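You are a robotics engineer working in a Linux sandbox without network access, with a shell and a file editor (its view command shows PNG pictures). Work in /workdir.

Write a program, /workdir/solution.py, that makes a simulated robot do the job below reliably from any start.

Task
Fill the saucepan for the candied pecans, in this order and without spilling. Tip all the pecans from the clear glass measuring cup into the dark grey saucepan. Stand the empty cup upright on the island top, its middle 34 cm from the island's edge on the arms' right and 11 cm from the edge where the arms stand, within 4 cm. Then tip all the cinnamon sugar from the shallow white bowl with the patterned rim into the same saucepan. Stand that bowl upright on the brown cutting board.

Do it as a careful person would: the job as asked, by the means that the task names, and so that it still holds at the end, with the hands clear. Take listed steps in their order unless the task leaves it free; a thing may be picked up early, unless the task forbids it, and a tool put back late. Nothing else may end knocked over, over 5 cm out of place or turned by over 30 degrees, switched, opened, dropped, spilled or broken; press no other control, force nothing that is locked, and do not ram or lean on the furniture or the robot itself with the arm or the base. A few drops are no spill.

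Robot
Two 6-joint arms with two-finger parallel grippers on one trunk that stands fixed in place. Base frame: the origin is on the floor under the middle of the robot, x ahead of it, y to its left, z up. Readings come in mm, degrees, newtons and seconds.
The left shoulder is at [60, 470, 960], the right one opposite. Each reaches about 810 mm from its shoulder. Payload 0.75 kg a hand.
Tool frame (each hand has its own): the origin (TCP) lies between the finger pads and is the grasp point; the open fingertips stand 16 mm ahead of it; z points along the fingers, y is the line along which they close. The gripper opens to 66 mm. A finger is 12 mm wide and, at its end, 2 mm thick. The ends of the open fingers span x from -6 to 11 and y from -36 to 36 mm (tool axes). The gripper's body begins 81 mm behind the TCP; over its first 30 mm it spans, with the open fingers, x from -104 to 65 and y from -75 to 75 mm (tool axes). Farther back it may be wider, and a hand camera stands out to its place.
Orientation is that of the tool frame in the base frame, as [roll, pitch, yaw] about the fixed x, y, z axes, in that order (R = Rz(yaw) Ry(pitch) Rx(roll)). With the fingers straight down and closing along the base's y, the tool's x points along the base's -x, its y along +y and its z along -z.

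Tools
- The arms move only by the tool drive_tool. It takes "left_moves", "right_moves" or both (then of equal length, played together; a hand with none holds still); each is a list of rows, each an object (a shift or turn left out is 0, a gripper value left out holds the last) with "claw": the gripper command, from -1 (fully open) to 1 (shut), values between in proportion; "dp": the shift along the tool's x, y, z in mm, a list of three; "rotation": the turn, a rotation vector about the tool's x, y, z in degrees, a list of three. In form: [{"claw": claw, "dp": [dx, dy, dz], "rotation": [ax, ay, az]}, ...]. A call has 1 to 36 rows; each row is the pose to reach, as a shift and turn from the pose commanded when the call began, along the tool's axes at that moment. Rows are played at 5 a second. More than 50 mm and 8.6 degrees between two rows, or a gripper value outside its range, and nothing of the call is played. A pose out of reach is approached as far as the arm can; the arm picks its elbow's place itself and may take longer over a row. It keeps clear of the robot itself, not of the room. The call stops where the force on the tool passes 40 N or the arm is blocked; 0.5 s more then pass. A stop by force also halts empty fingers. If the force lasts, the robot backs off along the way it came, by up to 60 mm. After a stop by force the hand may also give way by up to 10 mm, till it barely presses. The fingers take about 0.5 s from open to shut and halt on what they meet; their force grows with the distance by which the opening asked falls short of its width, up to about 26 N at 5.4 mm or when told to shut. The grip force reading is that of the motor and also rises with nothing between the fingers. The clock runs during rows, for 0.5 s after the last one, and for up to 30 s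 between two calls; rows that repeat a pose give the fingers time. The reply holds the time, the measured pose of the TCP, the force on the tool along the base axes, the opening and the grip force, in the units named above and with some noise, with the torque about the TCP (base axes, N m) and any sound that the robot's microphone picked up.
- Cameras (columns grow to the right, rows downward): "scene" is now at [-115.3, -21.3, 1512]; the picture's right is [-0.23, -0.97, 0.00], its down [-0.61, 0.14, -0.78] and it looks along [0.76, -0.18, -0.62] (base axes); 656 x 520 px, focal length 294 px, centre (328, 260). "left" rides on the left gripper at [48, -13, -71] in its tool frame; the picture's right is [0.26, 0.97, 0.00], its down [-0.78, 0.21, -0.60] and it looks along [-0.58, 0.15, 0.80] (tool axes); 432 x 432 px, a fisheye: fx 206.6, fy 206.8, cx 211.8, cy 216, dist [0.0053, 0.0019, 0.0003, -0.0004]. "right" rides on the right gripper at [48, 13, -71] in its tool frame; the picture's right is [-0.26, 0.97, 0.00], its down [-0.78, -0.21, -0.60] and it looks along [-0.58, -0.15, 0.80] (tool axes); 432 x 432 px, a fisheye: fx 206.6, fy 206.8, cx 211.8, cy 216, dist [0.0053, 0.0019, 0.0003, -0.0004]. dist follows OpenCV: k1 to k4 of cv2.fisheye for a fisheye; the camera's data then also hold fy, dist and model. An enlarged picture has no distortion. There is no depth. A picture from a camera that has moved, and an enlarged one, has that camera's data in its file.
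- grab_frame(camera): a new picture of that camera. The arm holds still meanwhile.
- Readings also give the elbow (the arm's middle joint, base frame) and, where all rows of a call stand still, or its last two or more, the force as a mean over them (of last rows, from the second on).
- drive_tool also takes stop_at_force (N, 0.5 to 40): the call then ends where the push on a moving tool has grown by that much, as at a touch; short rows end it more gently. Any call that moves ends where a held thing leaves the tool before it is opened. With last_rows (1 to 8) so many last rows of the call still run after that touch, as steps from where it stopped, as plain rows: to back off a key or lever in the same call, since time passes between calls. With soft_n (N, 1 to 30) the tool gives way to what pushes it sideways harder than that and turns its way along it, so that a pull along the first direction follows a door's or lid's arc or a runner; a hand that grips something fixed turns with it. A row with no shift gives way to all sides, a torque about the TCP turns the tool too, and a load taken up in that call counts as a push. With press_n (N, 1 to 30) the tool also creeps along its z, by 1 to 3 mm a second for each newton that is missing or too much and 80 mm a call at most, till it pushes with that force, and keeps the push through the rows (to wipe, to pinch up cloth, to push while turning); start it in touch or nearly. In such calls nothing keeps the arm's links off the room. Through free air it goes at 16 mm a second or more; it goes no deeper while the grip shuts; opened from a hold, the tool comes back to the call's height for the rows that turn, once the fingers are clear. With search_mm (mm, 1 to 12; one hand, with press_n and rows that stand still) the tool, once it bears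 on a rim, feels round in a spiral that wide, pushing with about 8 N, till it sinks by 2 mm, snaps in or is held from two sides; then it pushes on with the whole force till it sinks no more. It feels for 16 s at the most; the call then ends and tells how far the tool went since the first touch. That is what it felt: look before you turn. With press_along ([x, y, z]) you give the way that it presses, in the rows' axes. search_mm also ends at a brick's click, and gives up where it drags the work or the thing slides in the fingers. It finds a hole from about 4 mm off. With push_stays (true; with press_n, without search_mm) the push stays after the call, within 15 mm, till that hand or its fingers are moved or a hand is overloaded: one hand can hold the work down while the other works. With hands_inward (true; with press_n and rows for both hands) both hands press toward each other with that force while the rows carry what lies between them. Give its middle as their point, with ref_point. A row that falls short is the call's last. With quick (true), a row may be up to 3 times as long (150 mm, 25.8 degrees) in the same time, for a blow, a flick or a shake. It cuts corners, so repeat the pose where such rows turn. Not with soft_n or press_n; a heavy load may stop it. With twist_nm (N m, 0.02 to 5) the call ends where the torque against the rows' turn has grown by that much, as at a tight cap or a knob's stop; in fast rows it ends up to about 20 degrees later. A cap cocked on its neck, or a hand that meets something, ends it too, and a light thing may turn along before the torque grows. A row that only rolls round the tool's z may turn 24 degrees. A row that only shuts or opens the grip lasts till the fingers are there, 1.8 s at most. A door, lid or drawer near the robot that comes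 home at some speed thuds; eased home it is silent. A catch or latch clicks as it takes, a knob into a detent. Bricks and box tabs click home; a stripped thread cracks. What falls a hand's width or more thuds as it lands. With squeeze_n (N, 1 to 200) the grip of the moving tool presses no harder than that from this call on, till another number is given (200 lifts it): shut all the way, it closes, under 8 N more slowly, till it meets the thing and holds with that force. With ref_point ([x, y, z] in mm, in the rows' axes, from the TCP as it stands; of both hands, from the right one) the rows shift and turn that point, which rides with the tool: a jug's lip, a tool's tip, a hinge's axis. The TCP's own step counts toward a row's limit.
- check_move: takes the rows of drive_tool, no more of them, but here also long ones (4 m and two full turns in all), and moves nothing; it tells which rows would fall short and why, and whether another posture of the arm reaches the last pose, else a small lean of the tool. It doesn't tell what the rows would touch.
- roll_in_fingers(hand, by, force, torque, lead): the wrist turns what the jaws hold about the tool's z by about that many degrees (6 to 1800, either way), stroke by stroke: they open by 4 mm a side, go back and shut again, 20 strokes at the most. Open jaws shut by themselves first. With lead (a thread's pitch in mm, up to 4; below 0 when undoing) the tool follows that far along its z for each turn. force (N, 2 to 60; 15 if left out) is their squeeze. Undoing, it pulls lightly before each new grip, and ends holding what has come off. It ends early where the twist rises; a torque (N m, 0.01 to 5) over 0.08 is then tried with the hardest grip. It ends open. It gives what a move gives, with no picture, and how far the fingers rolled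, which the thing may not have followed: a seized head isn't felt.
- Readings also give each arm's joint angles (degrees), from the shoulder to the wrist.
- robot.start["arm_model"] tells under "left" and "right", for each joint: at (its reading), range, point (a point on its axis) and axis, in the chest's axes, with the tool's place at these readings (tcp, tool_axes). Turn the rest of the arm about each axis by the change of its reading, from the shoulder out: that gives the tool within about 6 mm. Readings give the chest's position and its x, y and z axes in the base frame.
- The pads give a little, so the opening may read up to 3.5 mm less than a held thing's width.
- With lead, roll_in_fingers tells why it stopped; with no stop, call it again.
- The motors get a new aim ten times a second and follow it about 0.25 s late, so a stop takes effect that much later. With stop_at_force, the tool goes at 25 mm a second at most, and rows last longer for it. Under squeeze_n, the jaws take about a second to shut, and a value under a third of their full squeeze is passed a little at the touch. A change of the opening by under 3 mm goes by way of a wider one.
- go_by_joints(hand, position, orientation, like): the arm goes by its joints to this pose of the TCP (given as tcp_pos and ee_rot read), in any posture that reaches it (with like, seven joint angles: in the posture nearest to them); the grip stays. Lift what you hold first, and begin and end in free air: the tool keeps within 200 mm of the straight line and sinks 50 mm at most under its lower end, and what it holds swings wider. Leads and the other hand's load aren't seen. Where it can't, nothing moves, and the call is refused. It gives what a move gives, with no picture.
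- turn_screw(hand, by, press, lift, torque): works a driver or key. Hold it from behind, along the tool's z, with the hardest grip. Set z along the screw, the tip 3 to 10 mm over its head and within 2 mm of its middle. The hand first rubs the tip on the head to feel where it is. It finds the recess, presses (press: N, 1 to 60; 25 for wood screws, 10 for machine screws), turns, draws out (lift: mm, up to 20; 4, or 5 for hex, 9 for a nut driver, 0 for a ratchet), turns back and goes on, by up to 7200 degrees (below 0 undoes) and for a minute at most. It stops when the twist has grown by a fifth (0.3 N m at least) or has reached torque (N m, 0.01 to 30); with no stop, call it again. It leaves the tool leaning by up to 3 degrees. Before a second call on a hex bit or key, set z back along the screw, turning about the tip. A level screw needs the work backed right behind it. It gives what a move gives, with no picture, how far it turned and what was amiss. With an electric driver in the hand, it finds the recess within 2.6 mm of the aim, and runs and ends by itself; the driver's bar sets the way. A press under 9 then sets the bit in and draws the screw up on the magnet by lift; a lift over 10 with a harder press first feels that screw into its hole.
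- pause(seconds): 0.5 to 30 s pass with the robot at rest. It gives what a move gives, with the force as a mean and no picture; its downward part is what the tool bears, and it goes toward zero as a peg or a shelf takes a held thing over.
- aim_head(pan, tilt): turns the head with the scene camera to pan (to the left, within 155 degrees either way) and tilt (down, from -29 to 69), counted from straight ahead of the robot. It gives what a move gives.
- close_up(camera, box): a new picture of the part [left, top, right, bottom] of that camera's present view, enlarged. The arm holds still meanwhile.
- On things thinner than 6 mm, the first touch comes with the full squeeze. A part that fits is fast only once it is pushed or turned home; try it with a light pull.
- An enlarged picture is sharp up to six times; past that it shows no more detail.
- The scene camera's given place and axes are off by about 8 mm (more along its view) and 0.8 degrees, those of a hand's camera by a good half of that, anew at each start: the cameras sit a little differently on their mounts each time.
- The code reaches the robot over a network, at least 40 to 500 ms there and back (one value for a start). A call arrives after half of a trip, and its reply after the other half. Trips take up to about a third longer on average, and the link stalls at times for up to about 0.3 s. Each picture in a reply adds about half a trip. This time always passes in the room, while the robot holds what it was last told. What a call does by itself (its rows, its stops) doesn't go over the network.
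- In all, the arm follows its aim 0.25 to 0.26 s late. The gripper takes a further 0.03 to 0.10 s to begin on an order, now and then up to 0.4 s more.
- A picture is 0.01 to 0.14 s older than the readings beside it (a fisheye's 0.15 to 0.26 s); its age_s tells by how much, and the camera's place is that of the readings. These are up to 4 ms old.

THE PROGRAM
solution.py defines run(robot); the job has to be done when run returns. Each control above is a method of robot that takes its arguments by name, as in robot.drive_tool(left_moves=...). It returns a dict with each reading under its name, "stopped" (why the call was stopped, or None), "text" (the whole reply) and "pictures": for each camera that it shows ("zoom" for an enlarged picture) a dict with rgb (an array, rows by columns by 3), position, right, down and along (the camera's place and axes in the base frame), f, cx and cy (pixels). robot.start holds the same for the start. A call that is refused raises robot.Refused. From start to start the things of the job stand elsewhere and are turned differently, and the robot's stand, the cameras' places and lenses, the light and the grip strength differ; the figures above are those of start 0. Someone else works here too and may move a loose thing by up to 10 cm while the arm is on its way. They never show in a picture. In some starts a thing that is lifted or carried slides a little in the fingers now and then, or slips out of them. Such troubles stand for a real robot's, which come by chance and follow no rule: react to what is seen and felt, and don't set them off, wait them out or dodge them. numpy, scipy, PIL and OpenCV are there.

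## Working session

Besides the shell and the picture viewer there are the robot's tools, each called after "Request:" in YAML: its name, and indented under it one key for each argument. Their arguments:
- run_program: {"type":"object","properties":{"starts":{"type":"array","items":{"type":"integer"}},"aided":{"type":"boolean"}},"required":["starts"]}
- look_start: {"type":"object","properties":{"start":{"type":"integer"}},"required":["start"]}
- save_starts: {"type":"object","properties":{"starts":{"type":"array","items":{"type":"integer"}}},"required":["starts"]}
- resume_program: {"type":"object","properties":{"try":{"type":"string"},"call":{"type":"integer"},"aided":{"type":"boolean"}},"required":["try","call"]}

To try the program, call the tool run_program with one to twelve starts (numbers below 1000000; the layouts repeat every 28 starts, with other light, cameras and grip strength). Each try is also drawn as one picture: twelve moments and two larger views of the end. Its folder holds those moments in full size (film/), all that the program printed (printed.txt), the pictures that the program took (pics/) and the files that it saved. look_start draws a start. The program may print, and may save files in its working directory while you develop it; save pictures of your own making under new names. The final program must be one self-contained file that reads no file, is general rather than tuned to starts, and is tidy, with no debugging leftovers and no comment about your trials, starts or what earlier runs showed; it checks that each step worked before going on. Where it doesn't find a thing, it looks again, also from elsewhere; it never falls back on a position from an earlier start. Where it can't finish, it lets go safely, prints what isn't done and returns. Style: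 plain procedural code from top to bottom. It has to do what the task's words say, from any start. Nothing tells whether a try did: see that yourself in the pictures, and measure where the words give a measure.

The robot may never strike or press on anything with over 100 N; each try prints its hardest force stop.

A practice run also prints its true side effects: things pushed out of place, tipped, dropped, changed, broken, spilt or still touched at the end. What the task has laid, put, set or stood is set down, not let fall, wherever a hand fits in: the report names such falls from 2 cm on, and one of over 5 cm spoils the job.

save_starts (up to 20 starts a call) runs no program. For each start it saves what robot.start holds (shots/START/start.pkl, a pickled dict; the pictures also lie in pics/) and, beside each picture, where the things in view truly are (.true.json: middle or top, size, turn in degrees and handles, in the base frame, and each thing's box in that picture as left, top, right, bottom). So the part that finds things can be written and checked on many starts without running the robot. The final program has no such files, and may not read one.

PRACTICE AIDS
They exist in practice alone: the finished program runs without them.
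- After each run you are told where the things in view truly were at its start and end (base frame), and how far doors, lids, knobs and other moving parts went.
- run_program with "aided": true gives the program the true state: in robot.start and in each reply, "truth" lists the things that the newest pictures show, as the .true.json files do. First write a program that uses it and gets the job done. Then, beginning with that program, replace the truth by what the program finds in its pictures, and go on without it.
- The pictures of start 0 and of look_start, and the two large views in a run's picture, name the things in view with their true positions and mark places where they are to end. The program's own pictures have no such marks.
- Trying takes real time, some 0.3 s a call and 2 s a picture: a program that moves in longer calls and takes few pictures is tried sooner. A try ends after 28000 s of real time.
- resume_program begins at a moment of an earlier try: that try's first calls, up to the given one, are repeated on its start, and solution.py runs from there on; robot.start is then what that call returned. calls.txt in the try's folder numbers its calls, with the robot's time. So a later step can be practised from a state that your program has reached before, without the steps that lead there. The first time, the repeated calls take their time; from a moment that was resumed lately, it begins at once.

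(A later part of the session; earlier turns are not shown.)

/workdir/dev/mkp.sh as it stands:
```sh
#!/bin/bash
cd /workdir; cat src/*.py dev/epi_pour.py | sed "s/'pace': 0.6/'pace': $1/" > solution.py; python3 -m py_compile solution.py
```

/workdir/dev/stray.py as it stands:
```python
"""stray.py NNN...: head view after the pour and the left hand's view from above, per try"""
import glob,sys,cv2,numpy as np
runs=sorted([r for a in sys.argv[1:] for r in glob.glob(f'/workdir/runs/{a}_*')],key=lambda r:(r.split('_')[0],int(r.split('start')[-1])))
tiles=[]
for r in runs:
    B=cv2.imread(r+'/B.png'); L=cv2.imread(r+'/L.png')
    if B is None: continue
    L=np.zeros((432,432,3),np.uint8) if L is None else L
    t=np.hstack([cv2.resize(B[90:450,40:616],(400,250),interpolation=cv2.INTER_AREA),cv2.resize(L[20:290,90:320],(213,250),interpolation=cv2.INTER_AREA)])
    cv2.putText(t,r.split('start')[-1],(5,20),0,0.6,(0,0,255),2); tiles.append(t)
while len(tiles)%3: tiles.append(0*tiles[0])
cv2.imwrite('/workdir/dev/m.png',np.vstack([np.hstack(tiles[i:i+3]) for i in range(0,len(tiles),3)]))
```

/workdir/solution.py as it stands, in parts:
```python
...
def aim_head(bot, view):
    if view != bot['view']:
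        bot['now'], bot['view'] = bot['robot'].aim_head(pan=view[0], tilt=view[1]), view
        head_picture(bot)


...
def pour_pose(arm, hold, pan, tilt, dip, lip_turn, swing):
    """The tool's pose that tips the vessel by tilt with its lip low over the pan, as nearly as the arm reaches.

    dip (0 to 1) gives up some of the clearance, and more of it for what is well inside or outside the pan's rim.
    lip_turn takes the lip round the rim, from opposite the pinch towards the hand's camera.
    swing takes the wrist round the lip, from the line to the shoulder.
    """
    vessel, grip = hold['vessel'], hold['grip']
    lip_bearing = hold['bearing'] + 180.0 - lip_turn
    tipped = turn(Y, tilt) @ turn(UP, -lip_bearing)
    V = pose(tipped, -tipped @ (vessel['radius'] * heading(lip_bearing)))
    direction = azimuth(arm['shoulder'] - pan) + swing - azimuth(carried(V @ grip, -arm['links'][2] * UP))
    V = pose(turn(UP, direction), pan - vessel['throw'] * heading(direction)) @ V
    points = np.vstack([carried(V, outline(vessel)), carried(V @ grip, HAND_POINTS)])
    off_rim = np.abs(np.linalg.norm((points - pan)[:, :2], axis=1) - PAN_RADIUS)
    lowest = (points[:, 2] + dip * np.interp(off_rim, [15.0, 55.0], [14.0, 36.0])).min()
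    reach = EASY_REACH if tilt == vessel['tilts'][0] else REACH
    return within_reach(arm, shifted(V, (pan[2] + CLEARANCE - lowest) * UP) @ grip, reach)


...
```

Request:
run_program:
  starts: [300,301,302,303,304,305,306,307,308,309,310,311]
  aided: true

```text
start 300: the program ran to its end; ended at 70 s after 44 calls; force stops 0; side effects: measuring cup is still touched; picture: runs/045_start300/film.png
truly, at the start (base frame, mm): glass measuring cup middle [534.0, -229.0, 961.0], turned -75.0 degrees; saucepan middle [598.0, -3.0, 988.0], turned 0.0 degrees; island top middle [990.0, 377.0, 898.0], turned 90.0 degrees; patterned bowl middle [546.0, 199.0, 946.0], turned -170.0 degrees
truly, at the end (base frame, mm): glass measuring cup middle [528.0, -226.0, 1078.0], turned -73.0 degrees; saucepan middle [598.0, -3.0, 988.0], turned 0.0 degrees; island top middle [990.0, 377.0, 898.0], turned 90.0 degrees; patterned bowl middle [546.0, 199.0, 946.0], turned -170.0 degrees; cutting board top [622.0, 56.0, 921.0], turned 90.0 degrees; cutting board middle [622.0, 56.0, 918.0], turned 89.0 degrees; sugar spoon middle [706.0, -285.0, 962.0], turned -88.0 degrees; small green bowl middle [706.0, -313.0, 949.0], turned 90.0 degrees; tasting spoon middle [864.0, 198.0, 972.0], turned -112.0 degrees; tasting spoon middle [857.0, 209.0, 971.0], turned 101.0 degrees; tasting spoon middle [866.0, 202.0, 971.0], turned -63.0 degrees; bottle cap middle [817.0, -312.0, 1044.0], turned 98.0 degrees; tasting spoon middle [860.0, 212.0, 971.0], turned 52.0 degrees; tasting spoon middle [866.0, 210.0, 972.0], turned -6.0 degrees; green mug middle [862.0, 190.0, 958.0], turned -84.0 degrees; island top drawer middle [554.0, -170.0, 752.0], slid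 to 0.0 (shut 0.0, open 390.0)
truly, parts that move: island top drawer slides from 0 (shut) to 390 (open) mm: 0 at the start, 0 to 0 on the way, 0 at the end

start 301: the program ran to its end; ended at 70 s after 44 calls; force stops 0; side effects: measuring cup is still touched; picture: runs/045_start301/film.png
truly, at the start (base frame, mm): glass measuring cup middle [484.0, -179.0, 961.0], turned -75.0 degrees; saucepan middle [548.0, 47.0, 988.0], turned 0.0 degrees; island top middle [940.0, 427.0, 898.0], turned 90.0 degrees; patterned bowl middle [496.0, 264.0, 946.0], turned -97.0 degrees
truly, at the end (base frame, mm): glass measuring cup middle [476.0, -177.0, 1088.0], turned -78.0 degrees; saucepan middle [548.0, 47.0, 988.0], turned 0.0 degrees; island top middle [940.0, 427.0, 898.0], turned 90.0 degrees; patterned bowl middle [496.0, 264.0, 946.0], turned -97.0 degrees; cutting board top [572.0, 106.0, 921.0], turned 90.0 degrees; cutting board middle [572.0, 106.0, 918.0], turned 89.0 degrees; sugar spoon middle [656.0, -235.0, 962.0], turned -88.0 degrees; small green bowl middle [656.0, -263.0, 949.0], turned 90.0 degrees; tasting spoon middle [814.0, 248.0, 972.0], turned -112.0 degrees; tasting spoon middle [807.0, 259.0, 971.0], turned 101.0 degrees; tasting spoon middle [816.0, 252.0, 971.0], turned -63.0 degrees; tasting spoon middle [810.0, 262.0, 971.0], turned 52.0 degrees; tasting spoon middle [816.0, 260.0, 972.0], turned -6.0 degrees; green mug middle [812.0, 240.0, 958.0], turned -84.0 degrees; bottle cap middle [767.0, -262.0, 1044.0], turned 98.0 degrees; island top drawer middle [504.0, -120.0, 752.0], slid to 0.0 (shut 0.0, open 390.0)
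truly, parts that move: island top drawer slides from 0 (shut) to 390 (open) mm: 0 at the start, 0 to 0 on the way, 0 at the end

start 302: the program ran to its end; ended at 68 s after 44 calls; force stops 0; side effects: measuring cup is still touched; picture: runs/045_start302/film.png
truly, at the start (base frame, mm): glass measuring cup middle [484.0, -179.0, 961.0], turned -75.0 degrees; saucepan middle [548.0, 47.0, 988.0], turned 0.0 degrees; island top middle [940.0, 427.0, 898.0], turned 90.0 degrees; patterned bowl middle [517.0, 248.0, 946.0], turned -171.0 degrees
truly, at the end (base frame, mm): glass measuring cup middle [480.0, -175.0, 1083.0], turned -72.0 degrees; saucepan middle [548.0, 47.0, 988.0], turned 0.0 degrees; island top middle [940.0, 427.0, 898.0], turned 90.0 degrees; patterned bowl middle [517.0, 248.0, 946.0], turned -171.0 degrees; cutting board top [572.0, 106.0, 921.0], turned 90.0 degrees; cutting board middle [572.0, 106.0, 918.0], turned 89.0 degrees; sugar spoon middle [656.0, -235.0, 962.0], turned -88.0 degrees; small green bowl middle [656.0, -263.0, 949.0], turned 90.0 degrees; tasting spoon middle [814.0, 248.0, 972.0], turned -112.0 degrees; tasting spoon middle [807.0, 259.0, 971.0], turned 101.0 degrees; tasting spoon middle [816.0, 252.0, 971.0], turned -63.0 degrees; tasting spoon middle [810.0, 262.0, 971.0], turned 52.0 degrees; tasting spoon middle [816.0, 260.0, 972.0], turned -6.0 degrees; green mug middle [812.0, 240.0, 958.0], turned -84.0 degrees; bottle cap middle [767.0, -262.0, 1044.0], turned 98.0 degrees; vanilla bottle middle [767.0, -262.0, 982.0], turned 98.0 degrees
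truly, parts that move: island top drawer slides from 0 (shut) to 390 (open) mm: 0 at the start, 0 to 0 on the way, 0 at the end

start 303: the program ran to its end; ended at 68 s after 44 calls; force stops 0; side effects: measuring cup is still touched; picture: runs/045_start303/film.png
truly, at the start (base frame, mm): glass measuring cup middle [484.0, -179.0, 961.0], turned -75.0 degrees; saucepan middle [548.0, 47.0, 988.0], turned 0.0 degrees; island top middle [940.0, 427.0, 898.0], turned 90.0 degrees; patterned bowl middle [491.0, 235.0, 946.0], turned -90.0 degrees
truly, at the end (base frame, mm): glass measuring cup middle [473.0, -179.0, 1086.0], turned -80.0 degrees; saucepan middle [548.0, 47.0, 988.0], turned 0.0 degrees; island top middle [940.0, 427.0, 898.0], turned 90.0 degrees; patterned bowl middle [491.0, 235.0, 946.0], turned -90.0 degrees; cutting board top [572.0, 106.0, 921.0], turned 90.0 degrees; cutting board middle [572.0, 106.0, 918.0], turned 89.0 degrees; sugar spoon middle [656.0, -235.0, 962.0], turned -88.0 degrees; small green bowl middle [656.0, -263.0, 949.0], turned 90.0 degrees; tasting spoon middle [814.0, 248.0, 972.0], turned -112.0 degrees; tasting spoon middle [807.0, 259.0, 971.0], turned 101.0 degrees; tasting spoon middle [816.0, 252.0, 971.0], turned -63.0 degrees; tasting spoon middle [810.0, 262.0, 971.0], turned 52.0 degrees; tasting spoon middle [816.0, 260.0, 972.0], turned -6.0 degrees; green mug middle [812.0, 240.0, 958.0], turned -84.0 degrees; bottle cap middle [767.0, -262.0, 1044.0], turned 98.0 degrees; island top drawer middle [504.0, -120.0, 752.0], slid to 0.0 (shut 0.0, open 390.0)
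truly, parts that move: island top drawer slides from 0 (shut) to 390 (open) mm: 0 at the start, 0 to 0 on the way, 0 at the end

start 304: the program ran to its end; ended at 87 s after 44 calls; force stops 0; side effects: measuring cup is still touched; picture: runs/045_start304/film.png
truly, at the start (base frame, mm): glass measuring cup middle [484.0, -179.0, 961.0], turned -75.0 degrees; saucepan middle [548.0, 47.0, 988.0], turned 0.0 degrees; island top middle [940.0, 427.0, 898.0], turned 90.0 degrees; patterned bowl middle [605.0, 265.0, 946.0], turned -84.0 degrees
truly, at the end (base frame, mm): glass measuring cup middle [478.0, -179.0, 1088.0], turned -74.0 degrees; saucepan middle [548.0, 47.0, 988.0], turned 0.0 degrees; island top middle [940.0, 427.0, 898.0], turned 90.0 degrees; patterned bowl middle [605.0, 265.0, 946.0], turned -84.0 degrees; cutting board top [572.0, 106.0, 921.0], turned 90.0 degrees; cutting board middle [572.0, 106.0, 918.0], turned 89.0 degrees; sugar spoon middle [656.0, -235.0, 962.0], turned -88.0 degrees; small green bowl middle [656.0, -263.0, 949.0], turned 90.0 degrees; tasting spoon middle [814.0, 248.0, 972.0], turned -112.0 degrees; tasting spoon middle [807.0, 259.0, 971.0], turned 101.0 degrees; tasting spoon middle [816.0, 252.0, 971.0], turned -63.0 degrees; tasting spoon middle [810.0, 262.0, 971.0], turned 52.0 degrees; tasting spoon middle [816.0, 260.0, 972.0], turned -6.0 degrees; green mug middle [812.0, 240.0, 958.0], turned -84.0 degrees; bottle cap middle [767.0, -262.0, 1044.0], turned 98.0 degrees; vanilla bottle middle [767.0, -262.0, 982.0], turned 98.0 degrees
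truly, parts that move: island top drawer slides from 0 (shut) to 390 (open) mm: 0 at the start, 0 to 0 on the way, 0 at the end

start 305: the program ran to its end; ended at 68 s after 44 calls; force stops 0; side effects: measuring cup is still touched; picture: runs/045_start305/film.png
truly, at the start (base frame, mm): glass measuring cup middle [484.0, -179.0, 961.0], turned -75.0 degrees; saucepan middle [548.0, 47.0, 988.0], turned 0.0 degrees; island top middle [940.0, 427.0, 898.0], turned 90.0 degrees; patterned bowl middle [642.0, 230.0, 946.0], turned 179.0 degrees
truly, at the end (base frame, mm): glass measuring cup middle [472.0, -175.0, 1080.0], turned -64.0 degrees; saucepan middle [548.0, 47.0, 988.0], turned 0.0 degrees; island top middle [940.0, 427.0, 898.0], turned 90.0 degrees; patterned bowl middle [642.0, 230.0, 946.0], turned 179.0 degrees; cutting board top [572.0, 106.0, 921.0], turned 90.0 degrees; cutting board middle [572.0, 106.0, 918.0], turned 89.0 degrees; sugar spoon middle [656.0, -235.0, 962.0], turned -88.0 degrees; small green bowl middle [656.0, -263.0, 949.0], turned 90.0 degrees; tasting spoon middle [814.0, 248.0, 972.0], turned -112.0 degrees; tasting spoon middle [807.0, 259.0, 971.0], turned 101.0 degrees; tasting spoon middle [816.0, 252.0, 971.0], turned -63.0 degrees; tasting spoon middle [810.0, 262.0, 971.0], turned 52.0 degrees; tasting spoon middle [816.0, 260.0, 972.0], turned -6.0 degrees; green mug middle [812.0, 240.0, 958.0], turned -84.0 degrees; bottle cap middle [767.0, -262.0, 1044.0], turned 98.0 degrees; island top drawer middle [504.0, -120.0, 752.0], slid to 0.0 (shut 0.0, open 390.0)
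truly, parts that move: island top drawer slides from 0 (shut) to 390 (open) mm: 0 at the start, 0 to 0 on the way, 0 at the end

start 306: the program ran to its end; ended at 66 s after 44 calls; force stops 0; side effects: measuring cup is still touched; picture: runs/045_start306/film.png
truly, at the start (base frame, mm): glass measuring cup middle [484.0, -279.0, 961.0], turned -75.0 degrees; saucepan middle [548.0, -53.0, 988.0], turned 0.0 degrees; island top middle [940.0, 327.0, 898.0], turned 90.0 degrees; patterned bowl middle [469.0, 133.0, 946.0], turned -91.0 degrees; small green bowl middle [656.0, -363.0, 949.0], turned 90.0 degrees; sugar spoon middle [656.0, -335.0, 962.0], turned -88.0 degrees
truly, at the end (base frame, mm): glass measuring cup middle [476.0, -276.0, 1083.0], turned -76.0 degrees; saucepan middle [548.0, -53.0, 988.0], turned 0.0 degrees; island top middle [940.0, 327.0, 898.0], turned 90.0 degrees; patterned bowl middle [469.0, 133.0, 946.0], turned -91.0 degrees; cutting board top [572.0, 6.0, 921.0], turned 90.0 degrees; cutting board middle [572.0, 6.0, 918.0], turned 89.0 degrees; sugar spoon middle [656.0, -335.0, 962.0], turned -88.0 degrees; small green bowl middle [656.0, -363.0, 949.0], turned 90.0 degrees; tasting spoon middle [814.0, 148.0, 972.0], turned -112.0 degrees; tasting spoon middle [807.0, 159.0, 971.0], turned 101.0 degrees; tasting spoon middle [816.0, 152.0, 971.0], turned -63.0 degrees; tasting spoon middle [810.0, 162.0, 971.0], turned 52.0 degrees; tasting spoon middle [816.0, 160.0, 972.0], turned -6.0 degrees; green mug middle [812.0, 140.0, 958.0], turned -84.0 degrees; bottle cap middle [767.0, -362.0, 1044.0], turned 98.0 degrees; island top drawer middle [504.0, -220.0, 752.0], slid to 0.0 (shut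 0.0, open 390.0)
truly, parts that move: island top drawer slides from 0 (shut) to 390 (open) mm: 0 at the start, 0 to 0 on the way, 0 at the end

start 307: the program ran to its end; ended at 70 s after 44 calls; force stops 0; side effects: measuring cup is still touched; picture: runs/045_start307/film.png
truly, at the start (base frame, mm): glass measuring cup middle [484.0, -179.0, 961.0], turned -75.0 degrees; saucepan middle [548.0, 47.0, 988.0], turned 0.0 degrees; island top middle [940.0, 427.0, 898.0], turned 90.0 degrees; patterned bowl middle [585.0, 240.0, 946.0], turned -83.0 degrees
truly, at the end (base frame, mm): glass measuring cup middle [475.0, -177.0, 1086.0], turned -83.0 degrees; saucepan middle [548.0, 47.0, 988.0], turned 0.0 degrees; island top middle [940.0, 427.0, 898.0], turned 90.0 degrees; patterned bowl middle [585.0, 240.0, 946.0], turned -83.0 degrees; cutting board top [572.0, 106.0, 921.0], turned 90.0 degrees; cutting board middle [572.0, 106.0, 918.0], turned 89.0 degrees; sugar spoon middle [656.0, -235.0, 962.0], turned -88.0 degrees; small green bowl middle [656.0, -263.0, 949.0], turned 90.0 degrees; tasting spoon middle [814.0, 248.0, 972.0], turned -112.0 degrees; tasting spoon middle [807.0, 259.0, 971.0], turned 101.0 degrees; tasting spoon middle [816.0, 252.0, 971.0], turned -63.0 degrees; tasting spoon middle [810.0, 262.0, 971.0], turned 52.0 degrees; tasting spoon middle [816.0, 260.0, 972.0], turned -6.0 degrees; green mug middle [812.0, 240.0, 958.0], turned -84.0 degrees; bottle cap middle [767.0, -262.0, 1044.0], turned 98.0 degrees; island top drawer middle [504.0, -120.0, 752.0], slid to 0.0 (shut 0.0, open 390.0)
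truly, parts that move: island top drawer slides from 0 (shut) to 390 (open) mm: 0 at the start, 0 to 0 on the way, 0 at the end

start 308: the program ran to its end; ended at 71 s after 44 calls; force stops 0; side effects: measuring cup is still touched; picture: runs/045_start308/film.png
truly, at the start (base frame, mm): glass measuring cup middle [484.0, -179.0, 961.0], turned -75.0 degrees; saucepan middle [548.0, 47.0, 988.0], turned 0.0 degrees; island top middle [940.0, 427.0, 898.0], turned 90.0 degrees; patterned bowl middle [494.0, 235.0, 946.0], turned 91.0 degrees
truly, at the end (base frame, mm): glass measuring cup middle [480.0, -176.0, 1088.0], turned -75.0 degrees; saucepan middle [548.0, 47.0, 988.0], turned 0.0 degrees; island top middle [940.0, 427.0, 898.0], turned 90.0 degrees; patterned bowl middle [494.0, 235.0, 946.0], turned 91.0 degrees; cutting board top [572.0, 106.0, 921.0], turned 90.0 degrees; cutting board middle [572.0, 106.0, 918.0], turned 89.0 degrees; sugar spoon middle [656.0, -235.0, 962.0], turned -88.0 degrees; small green bowl middle [656.0, -263.0, 949.0], turned 90.0 degrees; tasting spoon middle [814.0, 248.0, 972.0], turned -112.0 degrees; tasting spoon middle [807.0, 259.0, 971.0], turned 101.0 degrees; tasting spoon middle [816.0, 252.0, 971.0], turned -63.0 degrees; tasting spoon middle [810.0, 262.0, 971.0], turned 52.0 degrees; tasting spoon middle [816.0, 260.0, 972.0], turned -6.0 degrees; green mug middle [812.0, 240.0, 958.0], turned -84.0 degrees; bottle cap middle [767.0, -262.0, 1044.0], turned 98.0 degrees; vanilla bottle middle [767.0, -262.0, 982.0], turned 98.0 degrees
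truly, parts that move: island top drawer slides from 0 (shut) to 390 (open) mm: 0 at the start, 0 to 0 on the way, 0 at the end

start 309: the program ran to its end; ended at 93 s after 67 calls; force stops 0; side effects: measuring cup is still touched; picture: runs/045_start309/film.png
truly, at the start (base frame, mm): glass measuring cup middle [484.0, -179.0, 961.0], turned -75.0 degrees; saucepan middle [548.0, 47.0, 988.0], turned 0.0 degrees; island top middle [940.0, 427.0, 898.0], turned 90.0 degrees; patterned bowl middle [505.0, 238.0, 946.0], turned 83.0 degrees
truly, at the end (base frame, mm): glass measuring cup middle [423.0, -166.0, 1082.0], turned -103.0 degrees; saucepan middle [548.0, 47.0, 988.0], turned 0.0 degrees; island top middle [940.0, 427.0, 898.0], turned 90.0 degrees; patterned bowl middle [505.0, 238.0, 946.0], turned 83.0 degrees; cutting board top [572.0, 106.0, 921.0], turned 90.0 degrees; cutting board middle [572.0, 106.0, 918.0], turned 89.0 degrees; tasting spoon middle [814.0, 248.0, 972.0], turned -112.0 degrees; tasting spoon middle [807.0, 259.0, 971.0], turned 101.0 degrees; tasting spoon middle [816.0, 252.0, 971.0], turned -63.0 degrees; tasting spoon middle [810.0, 262.0, 971.0], turned 52.0 degrees; tasting spoon middle [816.0, 260.0, 972.0], turned -6.0 degrees; green mug middle [812.0, 240.0, 958.0], turned -84.0 degrees; sugar spoon middle [656.0, -235.0, 962.0], turned -88.0 degrees; small green bowl middle [656.0, -263.0, 949.0], turned 90.0 degrees; island top drawer middle [504.0, -120.0, 752.0], slid to 0.0 (shut 0.0, open 390.0); bottle cap middle [767.0, -262.0, 1044.0], turned 98.0 degrees
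truly, parts that move: island top drawer slides from 0 (shut) to 390 (open) mm: 0 at the start, 0 to 0 on the way, 0 at the end
Setback the measuring cup has left the fingers

start 310: the program ran to its end; ended at 67 s after 44 calls; force stops 0; side effects: measuring cup is still touched; picture: runs/045_start310/film.png
truly, at the start (base frame, mm): glass measuring cup middle [484.0, -179.0, 961.0], turned -75.0 degrees; saucepan middle [548.0, 47.0, 988.0], turned 0.0 degrees; island top middle [940.0, 427.0, 898.0], turned 90.0 degrees; patterned bowl middle [584.0, 250.0, 946.0], turned 175.0 degrees
truly, at the end (base frame, mm): glass measuring cup middle [476.0, -174.0, 1078.0], turned -70.0 degrees; saucepan middle [548.0, 47.0, 988.0], turned 0.0 degrees; island top middle [940.0, 427.0, 898.0], turned 90.0 degrees; patterned bowl middle [584.0, 250.0, 946.0], turned 175.0 degrees; cutting board top [572.0, 106.0, 921.0], turned 90.0 degrees; cutting board middle [572.0, 106.0, 918.0], turned 89.0 degrees; sugar spoon middle [656.0, -235.0, 962.0], turned -88.0 degrees; small green bowl middle [656.0, -263.0, 949.0], turned 90.0 degrees; tasting spoon middle [814.0, 248.0, 972.0], turned -112.0 degrees; tasting spoon middle [807.0, 259.0, 971.0], turned 101.0 degrees; tasting spoon middle [816.0, 252.0, 971.0], turned -63.0 degrees; tasting spoon middle [810.0, 262.0, 971.0], turned 52.0 degrees; tasting spoon middle [816.0, 260.0, 972.0], turned -6.0 degrees; green mug middle [812.0, 240.0, 958.0], turned -84.0 degrees; bottle cap middle [767.0, -262.0, 1044.0], turned 98.0 degrees; island top drawer middle [504.0, -120.0, 752.0], slid to 0.0 (shut 0.0, open 390.0)
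truly, parts that move: island top drawer slides from 0 (shut) to 390 (open) mm: 0 at the start, 0 to 0 on the way, 0 at the end

start 311: the program ran to its end; ended at 72 s after 44 calls; force stops 0; side effects: measuring cup is still touched; picture: runs/045_start311/film.png
truly, at the start (base frame, mm): glass measuring cup middle [484.0, -179.0, 961.0], turned -75.0 degrees; saucepan middle [548.0, 47.0, 988.0], turned 0.0 degrees; island top middle [940.0, 427.0, 898.0], turned 90.0 degrees; patterned bowl middle [608.0, 266.0, 946.0], turned 85.0 degrees
truly, at the end (base frame, mm): glass measuring cup middle [480.0, -174.0, 1082.0], turned -65.0 degrees; saucepan middle [548.0, 47.0, 988.0], turned 0.0 degrees; island top middle [940.0, 427.0, 898.0], turned 90.0 degrees; patterned bowl middle [608.0, 266.0, 946.0], turned 85.0 degrees; cutting board top [572.0, 106.0, 921.0], turned 90.0 degrees; cutting board middle [572.0, 106.0, 918.0], turned 89.0 degrees; sugar spoon middle [656.0, -235.0, 962.0], turned -88.0 degrees; small green bowl middle [656.0, -263.0, 949.0], turned 90.0 degrees; tasting spoon middle [814.0, 248.0, 972.0], turned -112.0 degrees; tasting spoon middle [807.0, 259.0, 971.0], turned 101.0 degrees; tasting spoon middle [816.0, 252.0, 971.0], turned -63.0 degrees; tasting spoon middle [810.0, 262.0, 971.0], turned 52.0 degrees; tasting spoon middle [816.0, 260.0, 972.0], turned -6.0 degrees; green mug middle [812.0, 240.0, 958.0], turned -84.0 degrees; bottle cap middle [767.0, -262.0, 1044.0], turned 98.0 degrees; island top drawer middle [504.0, -120.0, 752.0], slid to 0.0 (shut 0.0, open 390.0)
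truly, parts that move: island top drawer slides from 0 (shut) to 390 (open) mm: 0 at the start, 0 to 0 on the way, 0 at the end
```

```bash
cd /workdir/dev; python3 stray.py 045
```

```text
(no output)
```

View /workdir/dev/m.png

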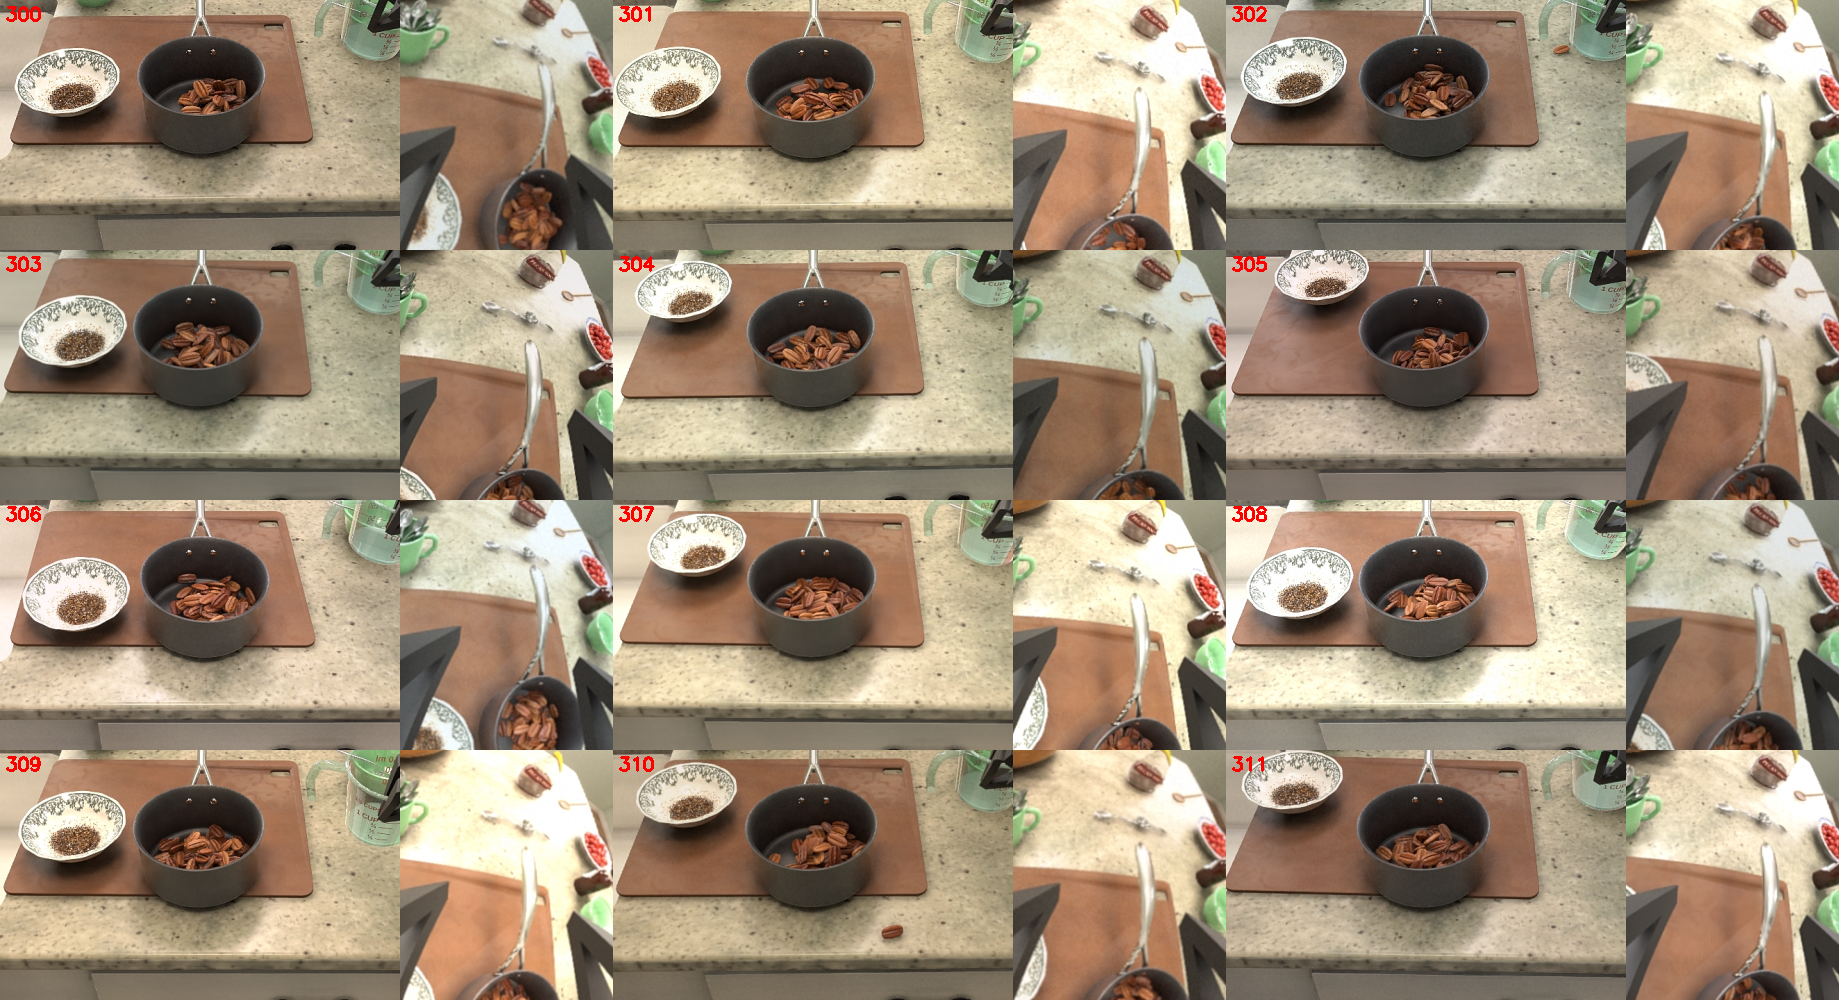

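```bash
cd /workdir/dev
python3 - <<'EOF'
s=open('epi_pour.py').read()
s+="""    robot.go_by_joints(hand='left', position=(left['home'][:3, 3] - (150, 0, 0)).tolist(), orientation=[180, 30, 180])
    robot.grab_frame(camera='left'); robot.aim_head(pan=-120, tilt=10); robot.close_up(camera='scene', box=[0, 0, 120, 100]); robot.grab_frame(camera='scene')
"""
open('epi_pour.py','w').write(s)
EOF
./mkp.sh 1.5; sed -i 's/(pan\[2\] + CLEARANCE - lowest)/(pan[2] + CLEARANCE + 70 * (tilt > 70) - lowest)/' ../solution.py; grep -n "70 \* (tilt" ../solution.py
```

```text
679:    return within_reach(arm, shifted(V, (pan[2] + CLEARANCE + 70 * (tilt > 70) - lowest) * UP) @ grip, reach)
```

Request:
run_program:
  starts: [312,313,314,315,316,317,319,320]
  aided: true

```text
start 312: the program ran to its end; ended at 100 s after 49 calls; force stops 0; side effects: measuring cup is still touched; picture: runs/046_start312/film.png
truly, at the start (base frame, mm): glass measuring cup middle [484.0, -279.0, 961.0], turned -75.0 degrees; saucepan middle [548.0, -53.0, 988.0], turned 0.0 degrees; island top middle [940.0, 327.0, 898.0], turned 90.0 degrees; patterned bowl middle [593.0, 147.0, 946.0], turned -76.0 degrees; small green bowl middle [656.0, -363.0, 949.0], turned 90.0 degrees; sugar spoon middle [656.0, -335.0, 962.0], turned -88.0 degrees
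truly, at the end (base frame, mm): glass measuring cup middle [478.0, -279.0, 1087.0], turned -73.0 degrees; saucepan middle [548.0, -53.0, 988.0], turned 0.0 degrees; island top middle [940.0, 327.0, 898.0], turned 90.0 degrees; cutting board top [572.0, 6.0, 921.0], turned 90.0 degrees; sugar spoon middle [656.0, -335.0, 962.0], turned -88.0 degrees; small green bowl middle [656.0, -363.0, 949.0], turned 90.0 degrees; bottle cap middle [767.0, -362.0, 1044.0], turned 98.0 degrees; island top drawer middle [504.0, -220.0, 752.0], slid to 0.0 (shut 0.0, open 390.0); vanilla bottle middle [767.0, -362.0, 982.0], turned 98.0 degrees; cutting board middle [572.0, 6.0, 918.0], turned 89.0 degrees
truly, parts that move: island top drawer slides from 0 (shut) to 390 (open) mm: 0 at the start, 0 to 0 on the way, 0 at the end

start 313: the program ran to its end; ended at 105 s after 77 calls; force stops 0; side effects: measuring cup is still touched; picture: runs/046_start313/film.png
truly, at the start (base frame, mm): glass measuring cup middle [484.0, -179.0, 961.0], turned -75.0 degrees; saucepan middle [548.0, 47.0, 988.0], turned 0.0 degrees; island top middle [940.0, 427.0, 898.0], turned 90.0 degrees; patterned bowl middle [543.0, 259.0, 946.0], turned 4.0 degrees
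truly, at the end (base frame, mm): glass measuring cup middle [484.0, -179.0, 1082.0], turned -90.0 degrees; saucepan middle [548.0, 47.0, 988.0], turned 0.0 degrees; island top middle [940.0, 427.0, 898.0], turned 90.0 degrees; patterned bowl middle [543.0, 259.0, 946.0], turned 4.0 degrees; cutting board top [572.0, 106.0, 921.0], turned 90.0 degrees; sugar spoon middle [656.0, -235.0, 962.0], turned -88.0 degrees; small green bowl middle [656.0, -263.0, 949.0], turned 90.0 degrees; bottle cap middle [767.0, -262.0, 1044.0], turned 98.0 degrees; vanilla bottle middle [767.0, -262.0, 982.0], turned 98.0 degrees; cutting board middle [572.0, 106.0, 918.0], turned 89.0 degrees; island top drawer middle [504.0, -120.0, 752.0], slid to 0.0 (shut 0.0, open 390.0)
truly, parts that move: island top drawer slides from 0 (shut) to 390 (open) mm: 0 at the start, 0 to 0 on the way, 0 at the end
Setback the measuring cup is sliding out of the fingers

start 314: the program ran to its end; ended at 75 s after 49 calls; force stops 0; side effects: measuring cup is still touched; picture: runs/046_start314/film.png
truly, at the start (base frame, mm): glass measuring cup middle [484.0, -179.0, 961.0], turned -75.0 degrees; saucepan middle [548.0, 47.0, 988.0], turned 0.0 degrees; island top middle [940.0, 427.0, 898.0], turned 90.0 degrees; patterned bowl middle [578.0, 244.0, 946.0], turned -170.0 degrees
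truly, at the end (base frame, mm): glass measuring cup middle [473.0, -176.0, 1076.0], turned -79.0 degrees; saucepan middle [548.0, 47.0, 988.0], turned 0.0 degrees; island top middle [940.0, 427.0, 898.0], turned 90.0 degrees; sugar spoon middle [656.0, -235.0, 962.0], turned -88.0 degrees; small green bowl middle [656.0, -263.0, 949.0], turned 90.0 degrees; bottle cap middle [767.0, -262.0, 1044.0], turned 98.0 degrees; island top drawer middle [504.0, -120.0, 752.0], slid to 0.0 (shut 0.0, open 390.0); cutting board middle [572.0, 106.0, 918.0], turned 89.0 degrees; vanilla bottle middle [767.0, -262.0, 982.0], turned 98.0 degrees
truly, parts that move: island top drawer slides from 0 (shut) to 390 (open) mm: 0 at the start, 0 to 0 on the way, 0 at the end

start 315: the program ran to its end; ended at 78 s after 49 calls; force stops 0; side effects: measuring cup is still touched; picture: runs/046_start315/film.png
truly, at the start (base frame, mm): glass measuring cup middle [484.0, -179.0, 961.0], turned -75.0 degrees; saucepan middle [548.0, 47.0, 988.0], turned 0.0 degrees; island top middle [940.0, 427.0, 898.0], turned 90.0 degrees; patterned bowl middle [607.0, 241.0, 946.0], turned -92.0 degrees
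truly, at the end (base frame, mm): glass measuring cup middle [481.0, -176.0, 1081.0], turned -68.0 degrees; saucepan middle [548.0, 47.0, 988.0], turned 0.0 degrees; island top middle [940.0, 427.0, 898.0], turned 90.0 degrees; patterned bowl middle [607.0, 241.0, 946.0], turned -92.0 degrees; sugar spoon middle [656.0, -235.0, 962.0], turned -88.0 degrees; small green bowl middle [656.0, -263.0, 949.0], turned 90.0 degrees; bottle cap middle [767.0, -262.0, 1044.0], turned 98.0 degrees; island top drawer middle [504.0, -120.0, 752.0], slid to 0.0 (shut 0.0, open 390.0); vanilla bottle middle [767.0, -262.0, 982.0], turned 98.0 degrees; cutting board middle [572.0, 106.0, 918.0], turned 89.0 degrees
truly, parts that move: island top drawer slides from 0 (shut) to 390 (open) mm: 0 at the start, 0 to 0 on the way, 0 at the end

start 316: the program ran to its end; ended at 79 s after 49 calls; force stops 0; side effects: measuring cup is still touched; picture: runs/046_start316/film.png
truly, at the start (base frame, mm): glass measuring cup middle [484.0, -179.0, 961.0], turned -75.0 degrees; saucepan middle [548.0, 47.0, 988.0], turned 0.0 degrees; island top middle [940.0, 427.0, 898.0], turned 90.0 degrees; patterned bowl middle [556.0, 253.0, 946.0], turned 11.0 degrees
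truly, at the end (base frame, mm): glass measuring cup middle [482.0, -182.0, 1082.0], turned -79.0 degrees; saucepan middle [548.0, 47.0, 988.0], turned 0.0 degrees; island top middle [940.0, 427.0, 898.0], turned 90.0 degrees; cutting board top [572.0, 106.0, 921.0], turned 90.0 degrees; sugar spoon middle [656.0, -235.0, 962.0], turned -88.0 degrees; small green bowl middle [656.0, -263.0, 949.0], turned 90.0 degrees; bottle cap middle [767.0, -262.0, 1044.0], turned 98.0 degrees; vanilla bottle middle [767.0, -262.0, 982.0], turned 98.0 degrees; island top drawer middle [504.0, -120.0, 752.0], slid to 0.0 (shut 0.0, open 390.0); cutting board middle [572.0, 106.0, 918.0], turned 89.0 degrees
truly, parts that move: island top drawer slides from 0 (shut) to 390 (open) mm: 0 at the start, 0 to 0 on the way, 0 at the end

start 317: the program ran to its end; ended at 91 s after 49 calls; force stops 0; side effects: measuring cup is still touched; picture: runs/046_start317/film.png
truly, at the start (base frame, mm): glass measuring cup middle [484.0, -179.0, 961.0], turned -75.0 degrees; saucepan middle [548.0, 47.0, 988.0], turned 0.0 degrees; island top middle [940.0, 427.0, 898.0], turned 90.0 degrees; patterned bowl middle [559.0, 261.0, 946.0], turned 175.0 degrees
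truly, at the end (base frame, mm): glass measuring cup middle [480.0, -179.0, 1080.0], turned -78.0 degrees; saucepan middle [548.0, 47.0, 988.0], turned 0.0 degrees; island top middle [940.0, 427.0, 898.0], turned 90.0 degrees; sugar spoon middle [656.0, -235.0, 962.0], turned -88.0 degrees; small green bowl middle [656.0, -263.0, 949.0], turned 90.0 degrees; bottle cap middle [767.0, -262.0, 1044.0], turned 98.0 degrees; island top drawer middle [504.0, -120.0, 752.0], slid to 0.0 (shut 0.0, open 390.0); vanilla bottle middle [767.0, -262.0, 982.0], turned 98.0 degrees; cutting board middle [572.0, 106.0, 918.0], turned 89.0 degrees
truly, parts that move: island top drawer slides from 0 (shut) to 390 (open) mm: 0 at the start, 0 to 0 on the way, 0 at the end

start 319: the program ran to its end; ended at 140 s after 161 calls; force stops 0; side effects: spilled 4 ml or g; measuring cup is still touched; measuring cup was dropped, not set down; something was spilt; picture: runs/046_start319/film.png
truly, at the start (base frame, mm): glass measuring cup middle [484.0, -179.0, 961.0], turned -75.0 degrees; saucepan middle [548.0, 47.0, 988.0], turned 0.0 degrees; island top middle [940.0, 427.0, 898.0], turned 90.0 degrees; patterned bowl middle [529.0, 254.0, 946.0], turned -93.0 degrees
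truly, at the end (base frame, mm): glass measuring cup middle [237.0, -64.0, 798.0], turned -67.0 degrees; saucepan middle [548.0, 47.0, 988.0], turned 0.0 degrees; island top middle [940.0, 427.0, 898.0], turned 90.0 degrees; cutting board top [572.0, 106.0, 921.0], turned 90.0 degrees; small green bowl middle [656.0, -263.0, 949.0], turned 90.0 degrees; sugar spoon middle [656.0, -235.0, 962.0], turned -88.0 degrees; vanilla bottle middle [767.0, -262.0, 982.0], turned 98.0 degrees; cherry tomato middle [874.0, -343.0, 955.0], turned 14.0 degrees
truly, parts that move: island top drawer slides from 0 (shut) to 390 (open) mm: 0 at the start, 0 to 0 on the way, -0 at the end
Setback the right arm was stopped in row 14 (right hand): the held thing left the tool; the commanded pose is now the measured one
Setback the measuring cup is nowhere to be seen
Setback the measuring cup is nowhere to be seen
Setback the measuring cup is nowhere to be seen

start 320: the program ran to its end; ended at 76 s after 49 calls; force stops 0; side effects: measuring cup is still touched; picture: runs/046_start320/film.png
truly, at the start (base frame, mm): glass measuring cup middle [484.0, -179.0, 961.0], turned -75.0 degrees; saucepan middle [548.0, 47.0, 988.0], turned 0.0 degrees; island top middle [940.0, 427.0, 898.0], turned 90.0 degrees; patterned bowl middle [502.0, 251.0, 946.0], turned -87.0 degrees
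truly, at the end (base frame, mm): glass measuring cup middle [477.0, -176.0, 1086.0], turned -70.0 degrees; saucepan middle [548.0, 47.0, 988.0], turned 0.0 degrees; island top middle [940.0, 427.0, 898.0], turned 90.0 degrees; patterned bowl middle [502.0, 251.0, 946.0], turned -87.0 degrees; cutting board top [572.0, 106.0, 921.0], turned 90.0 degrees; sugar spoon middle [656.0, -235.0, 962.0], turned -88.0 degrees; small green bowl middle [656.0, -263.0, 949.0], turned 90.0 degrees; bottle cap middle [767.0, -262.0, 1044.0], turned 98.0 degrees; island top drawer middle [504.0, -120.0, 752.0], slid to 0.0 (shut 0.0, open 390.0); vanilla bottle middle [767.0, -262.0, 982.0], turned 98.0 degrees; cutting board middle [572.0, 106.0, 918.0], turned 89.0 degrees
truly, parts that move: island top drawer slides from 0 (shut) to 390 (open) mm: 0 at the start, 0 to 0 on the way, 0 at the end
```

```bash
cd /workdir/dev; python3 stray.py 046
```

```text
(no output)
```

View /workdir/dev/m.png

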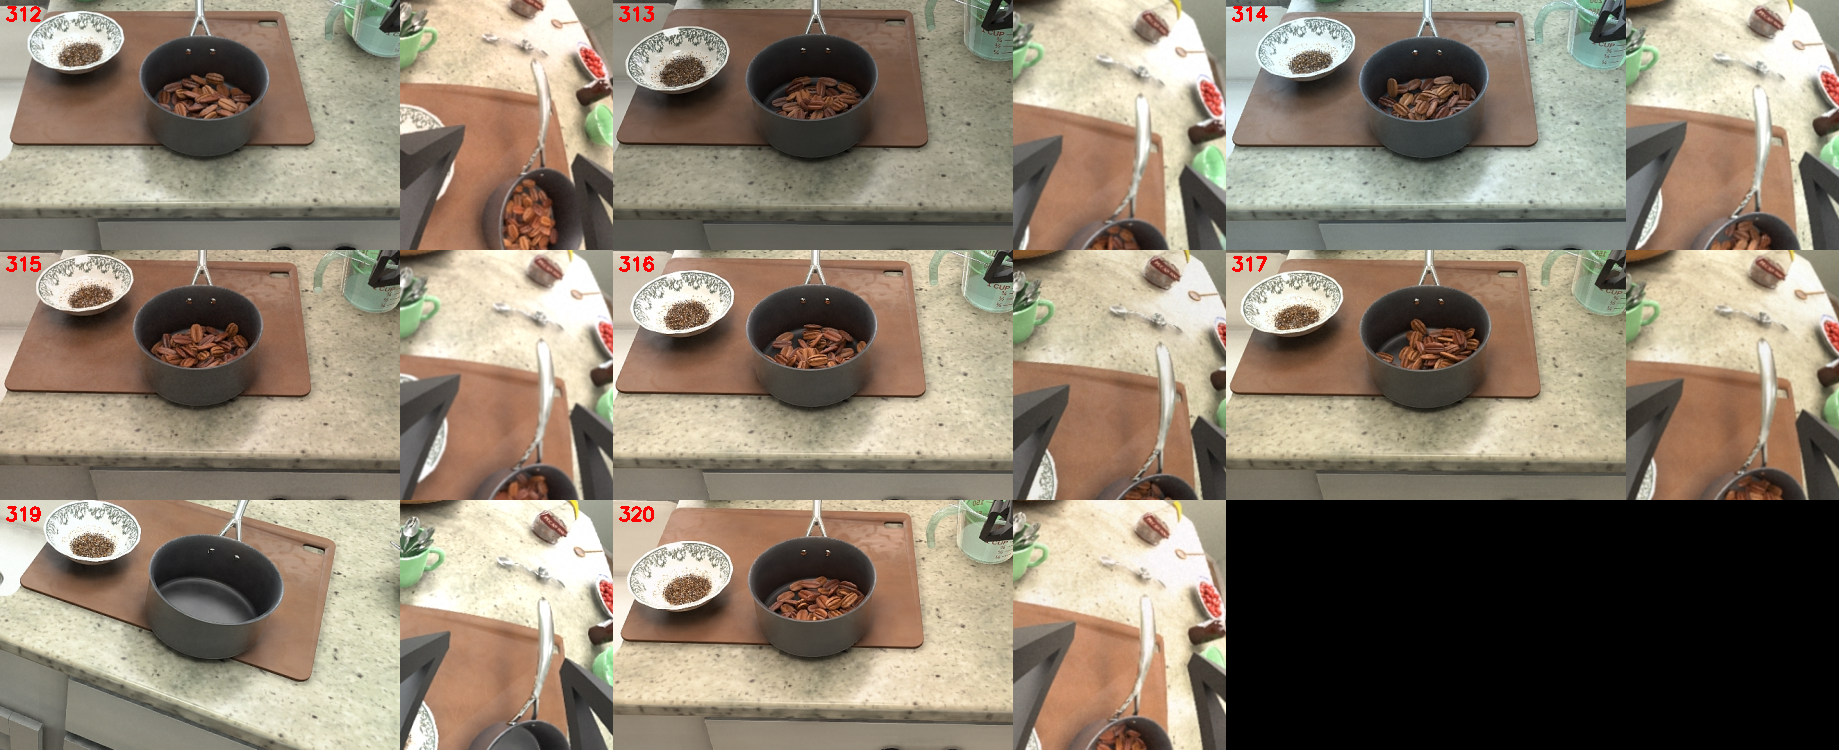

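```bash
cd /workdir/dev; head -32 ../runs/046_start319/calls.txt | awk '{printf "%s:%s:%s ", $1,$2,substr($4,1,5)}'; python3 - <<'EOF'
import cv2,glob,numpy as np
P=sorted(glob.glob('/workdir/runs/046_start319/pics/*right.png'))[2:8]; print(P)
top=np.hstack([cv2.resize(cv2.imread(p),(300,300)) for p in P])
F=sorted(glob.glob('/workdir/runs/046_start319/film/*'))[1:4]; print(F)
bot=np.hstack([cv2.resize(cv2.imread(f)[80:320,200:500],(600,480),interpolation=cv2.INTER_CUBIC) for f in F])
cv2.imwrite('m.png',np.vstack([top,bot]))
EOF
```

```text
1:1.2:aim_h 2:1.3:grab_ 3:1.4:grab_ 4:1.8:close 5:5.0:drive 6:5.0:grab_ 7:5.6:close 8:7.4:drive 9:7.4:grab_ 10:9.0:drive 11:10.3:drive 12:11.7:drive 13:13.3:drive 14:13.3:grab_ 15:15.1:drive 16:15.1:grab_ 17:16.9:drive 18:17.0:grab_ 19:18.7:drive 20:18.7:grab_ 21:20.3:drive 22:20.4:grab_ 23:20.9:close 24:21.5:close 25:21.6:close 26:25.7:drive 27:26.6:drive 28:28.1:drive 29:29.5:drive 30:31.0:drive 31:32.0:drive 32:35.6:drive ['/workdir/runs/046_start319/pics/010_right.png', '/workdir/runs/046_start319/pics/016_right.png', '/workdir/runs/046_start319/pics/018_right.png', '/workdir/runs/046_start319/pics/020_right.png', '/workdir/runs/046_start319/pics/023_right.png', '/workdir/runs/046_start319/pics/025_right.png']
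['/workdir/runs/046_start319/film/01_7s.png', '/workdir/runs/046_start319/film/02_26s.png', '/workdir/runs/046_start319/film/03_36s.png']
```

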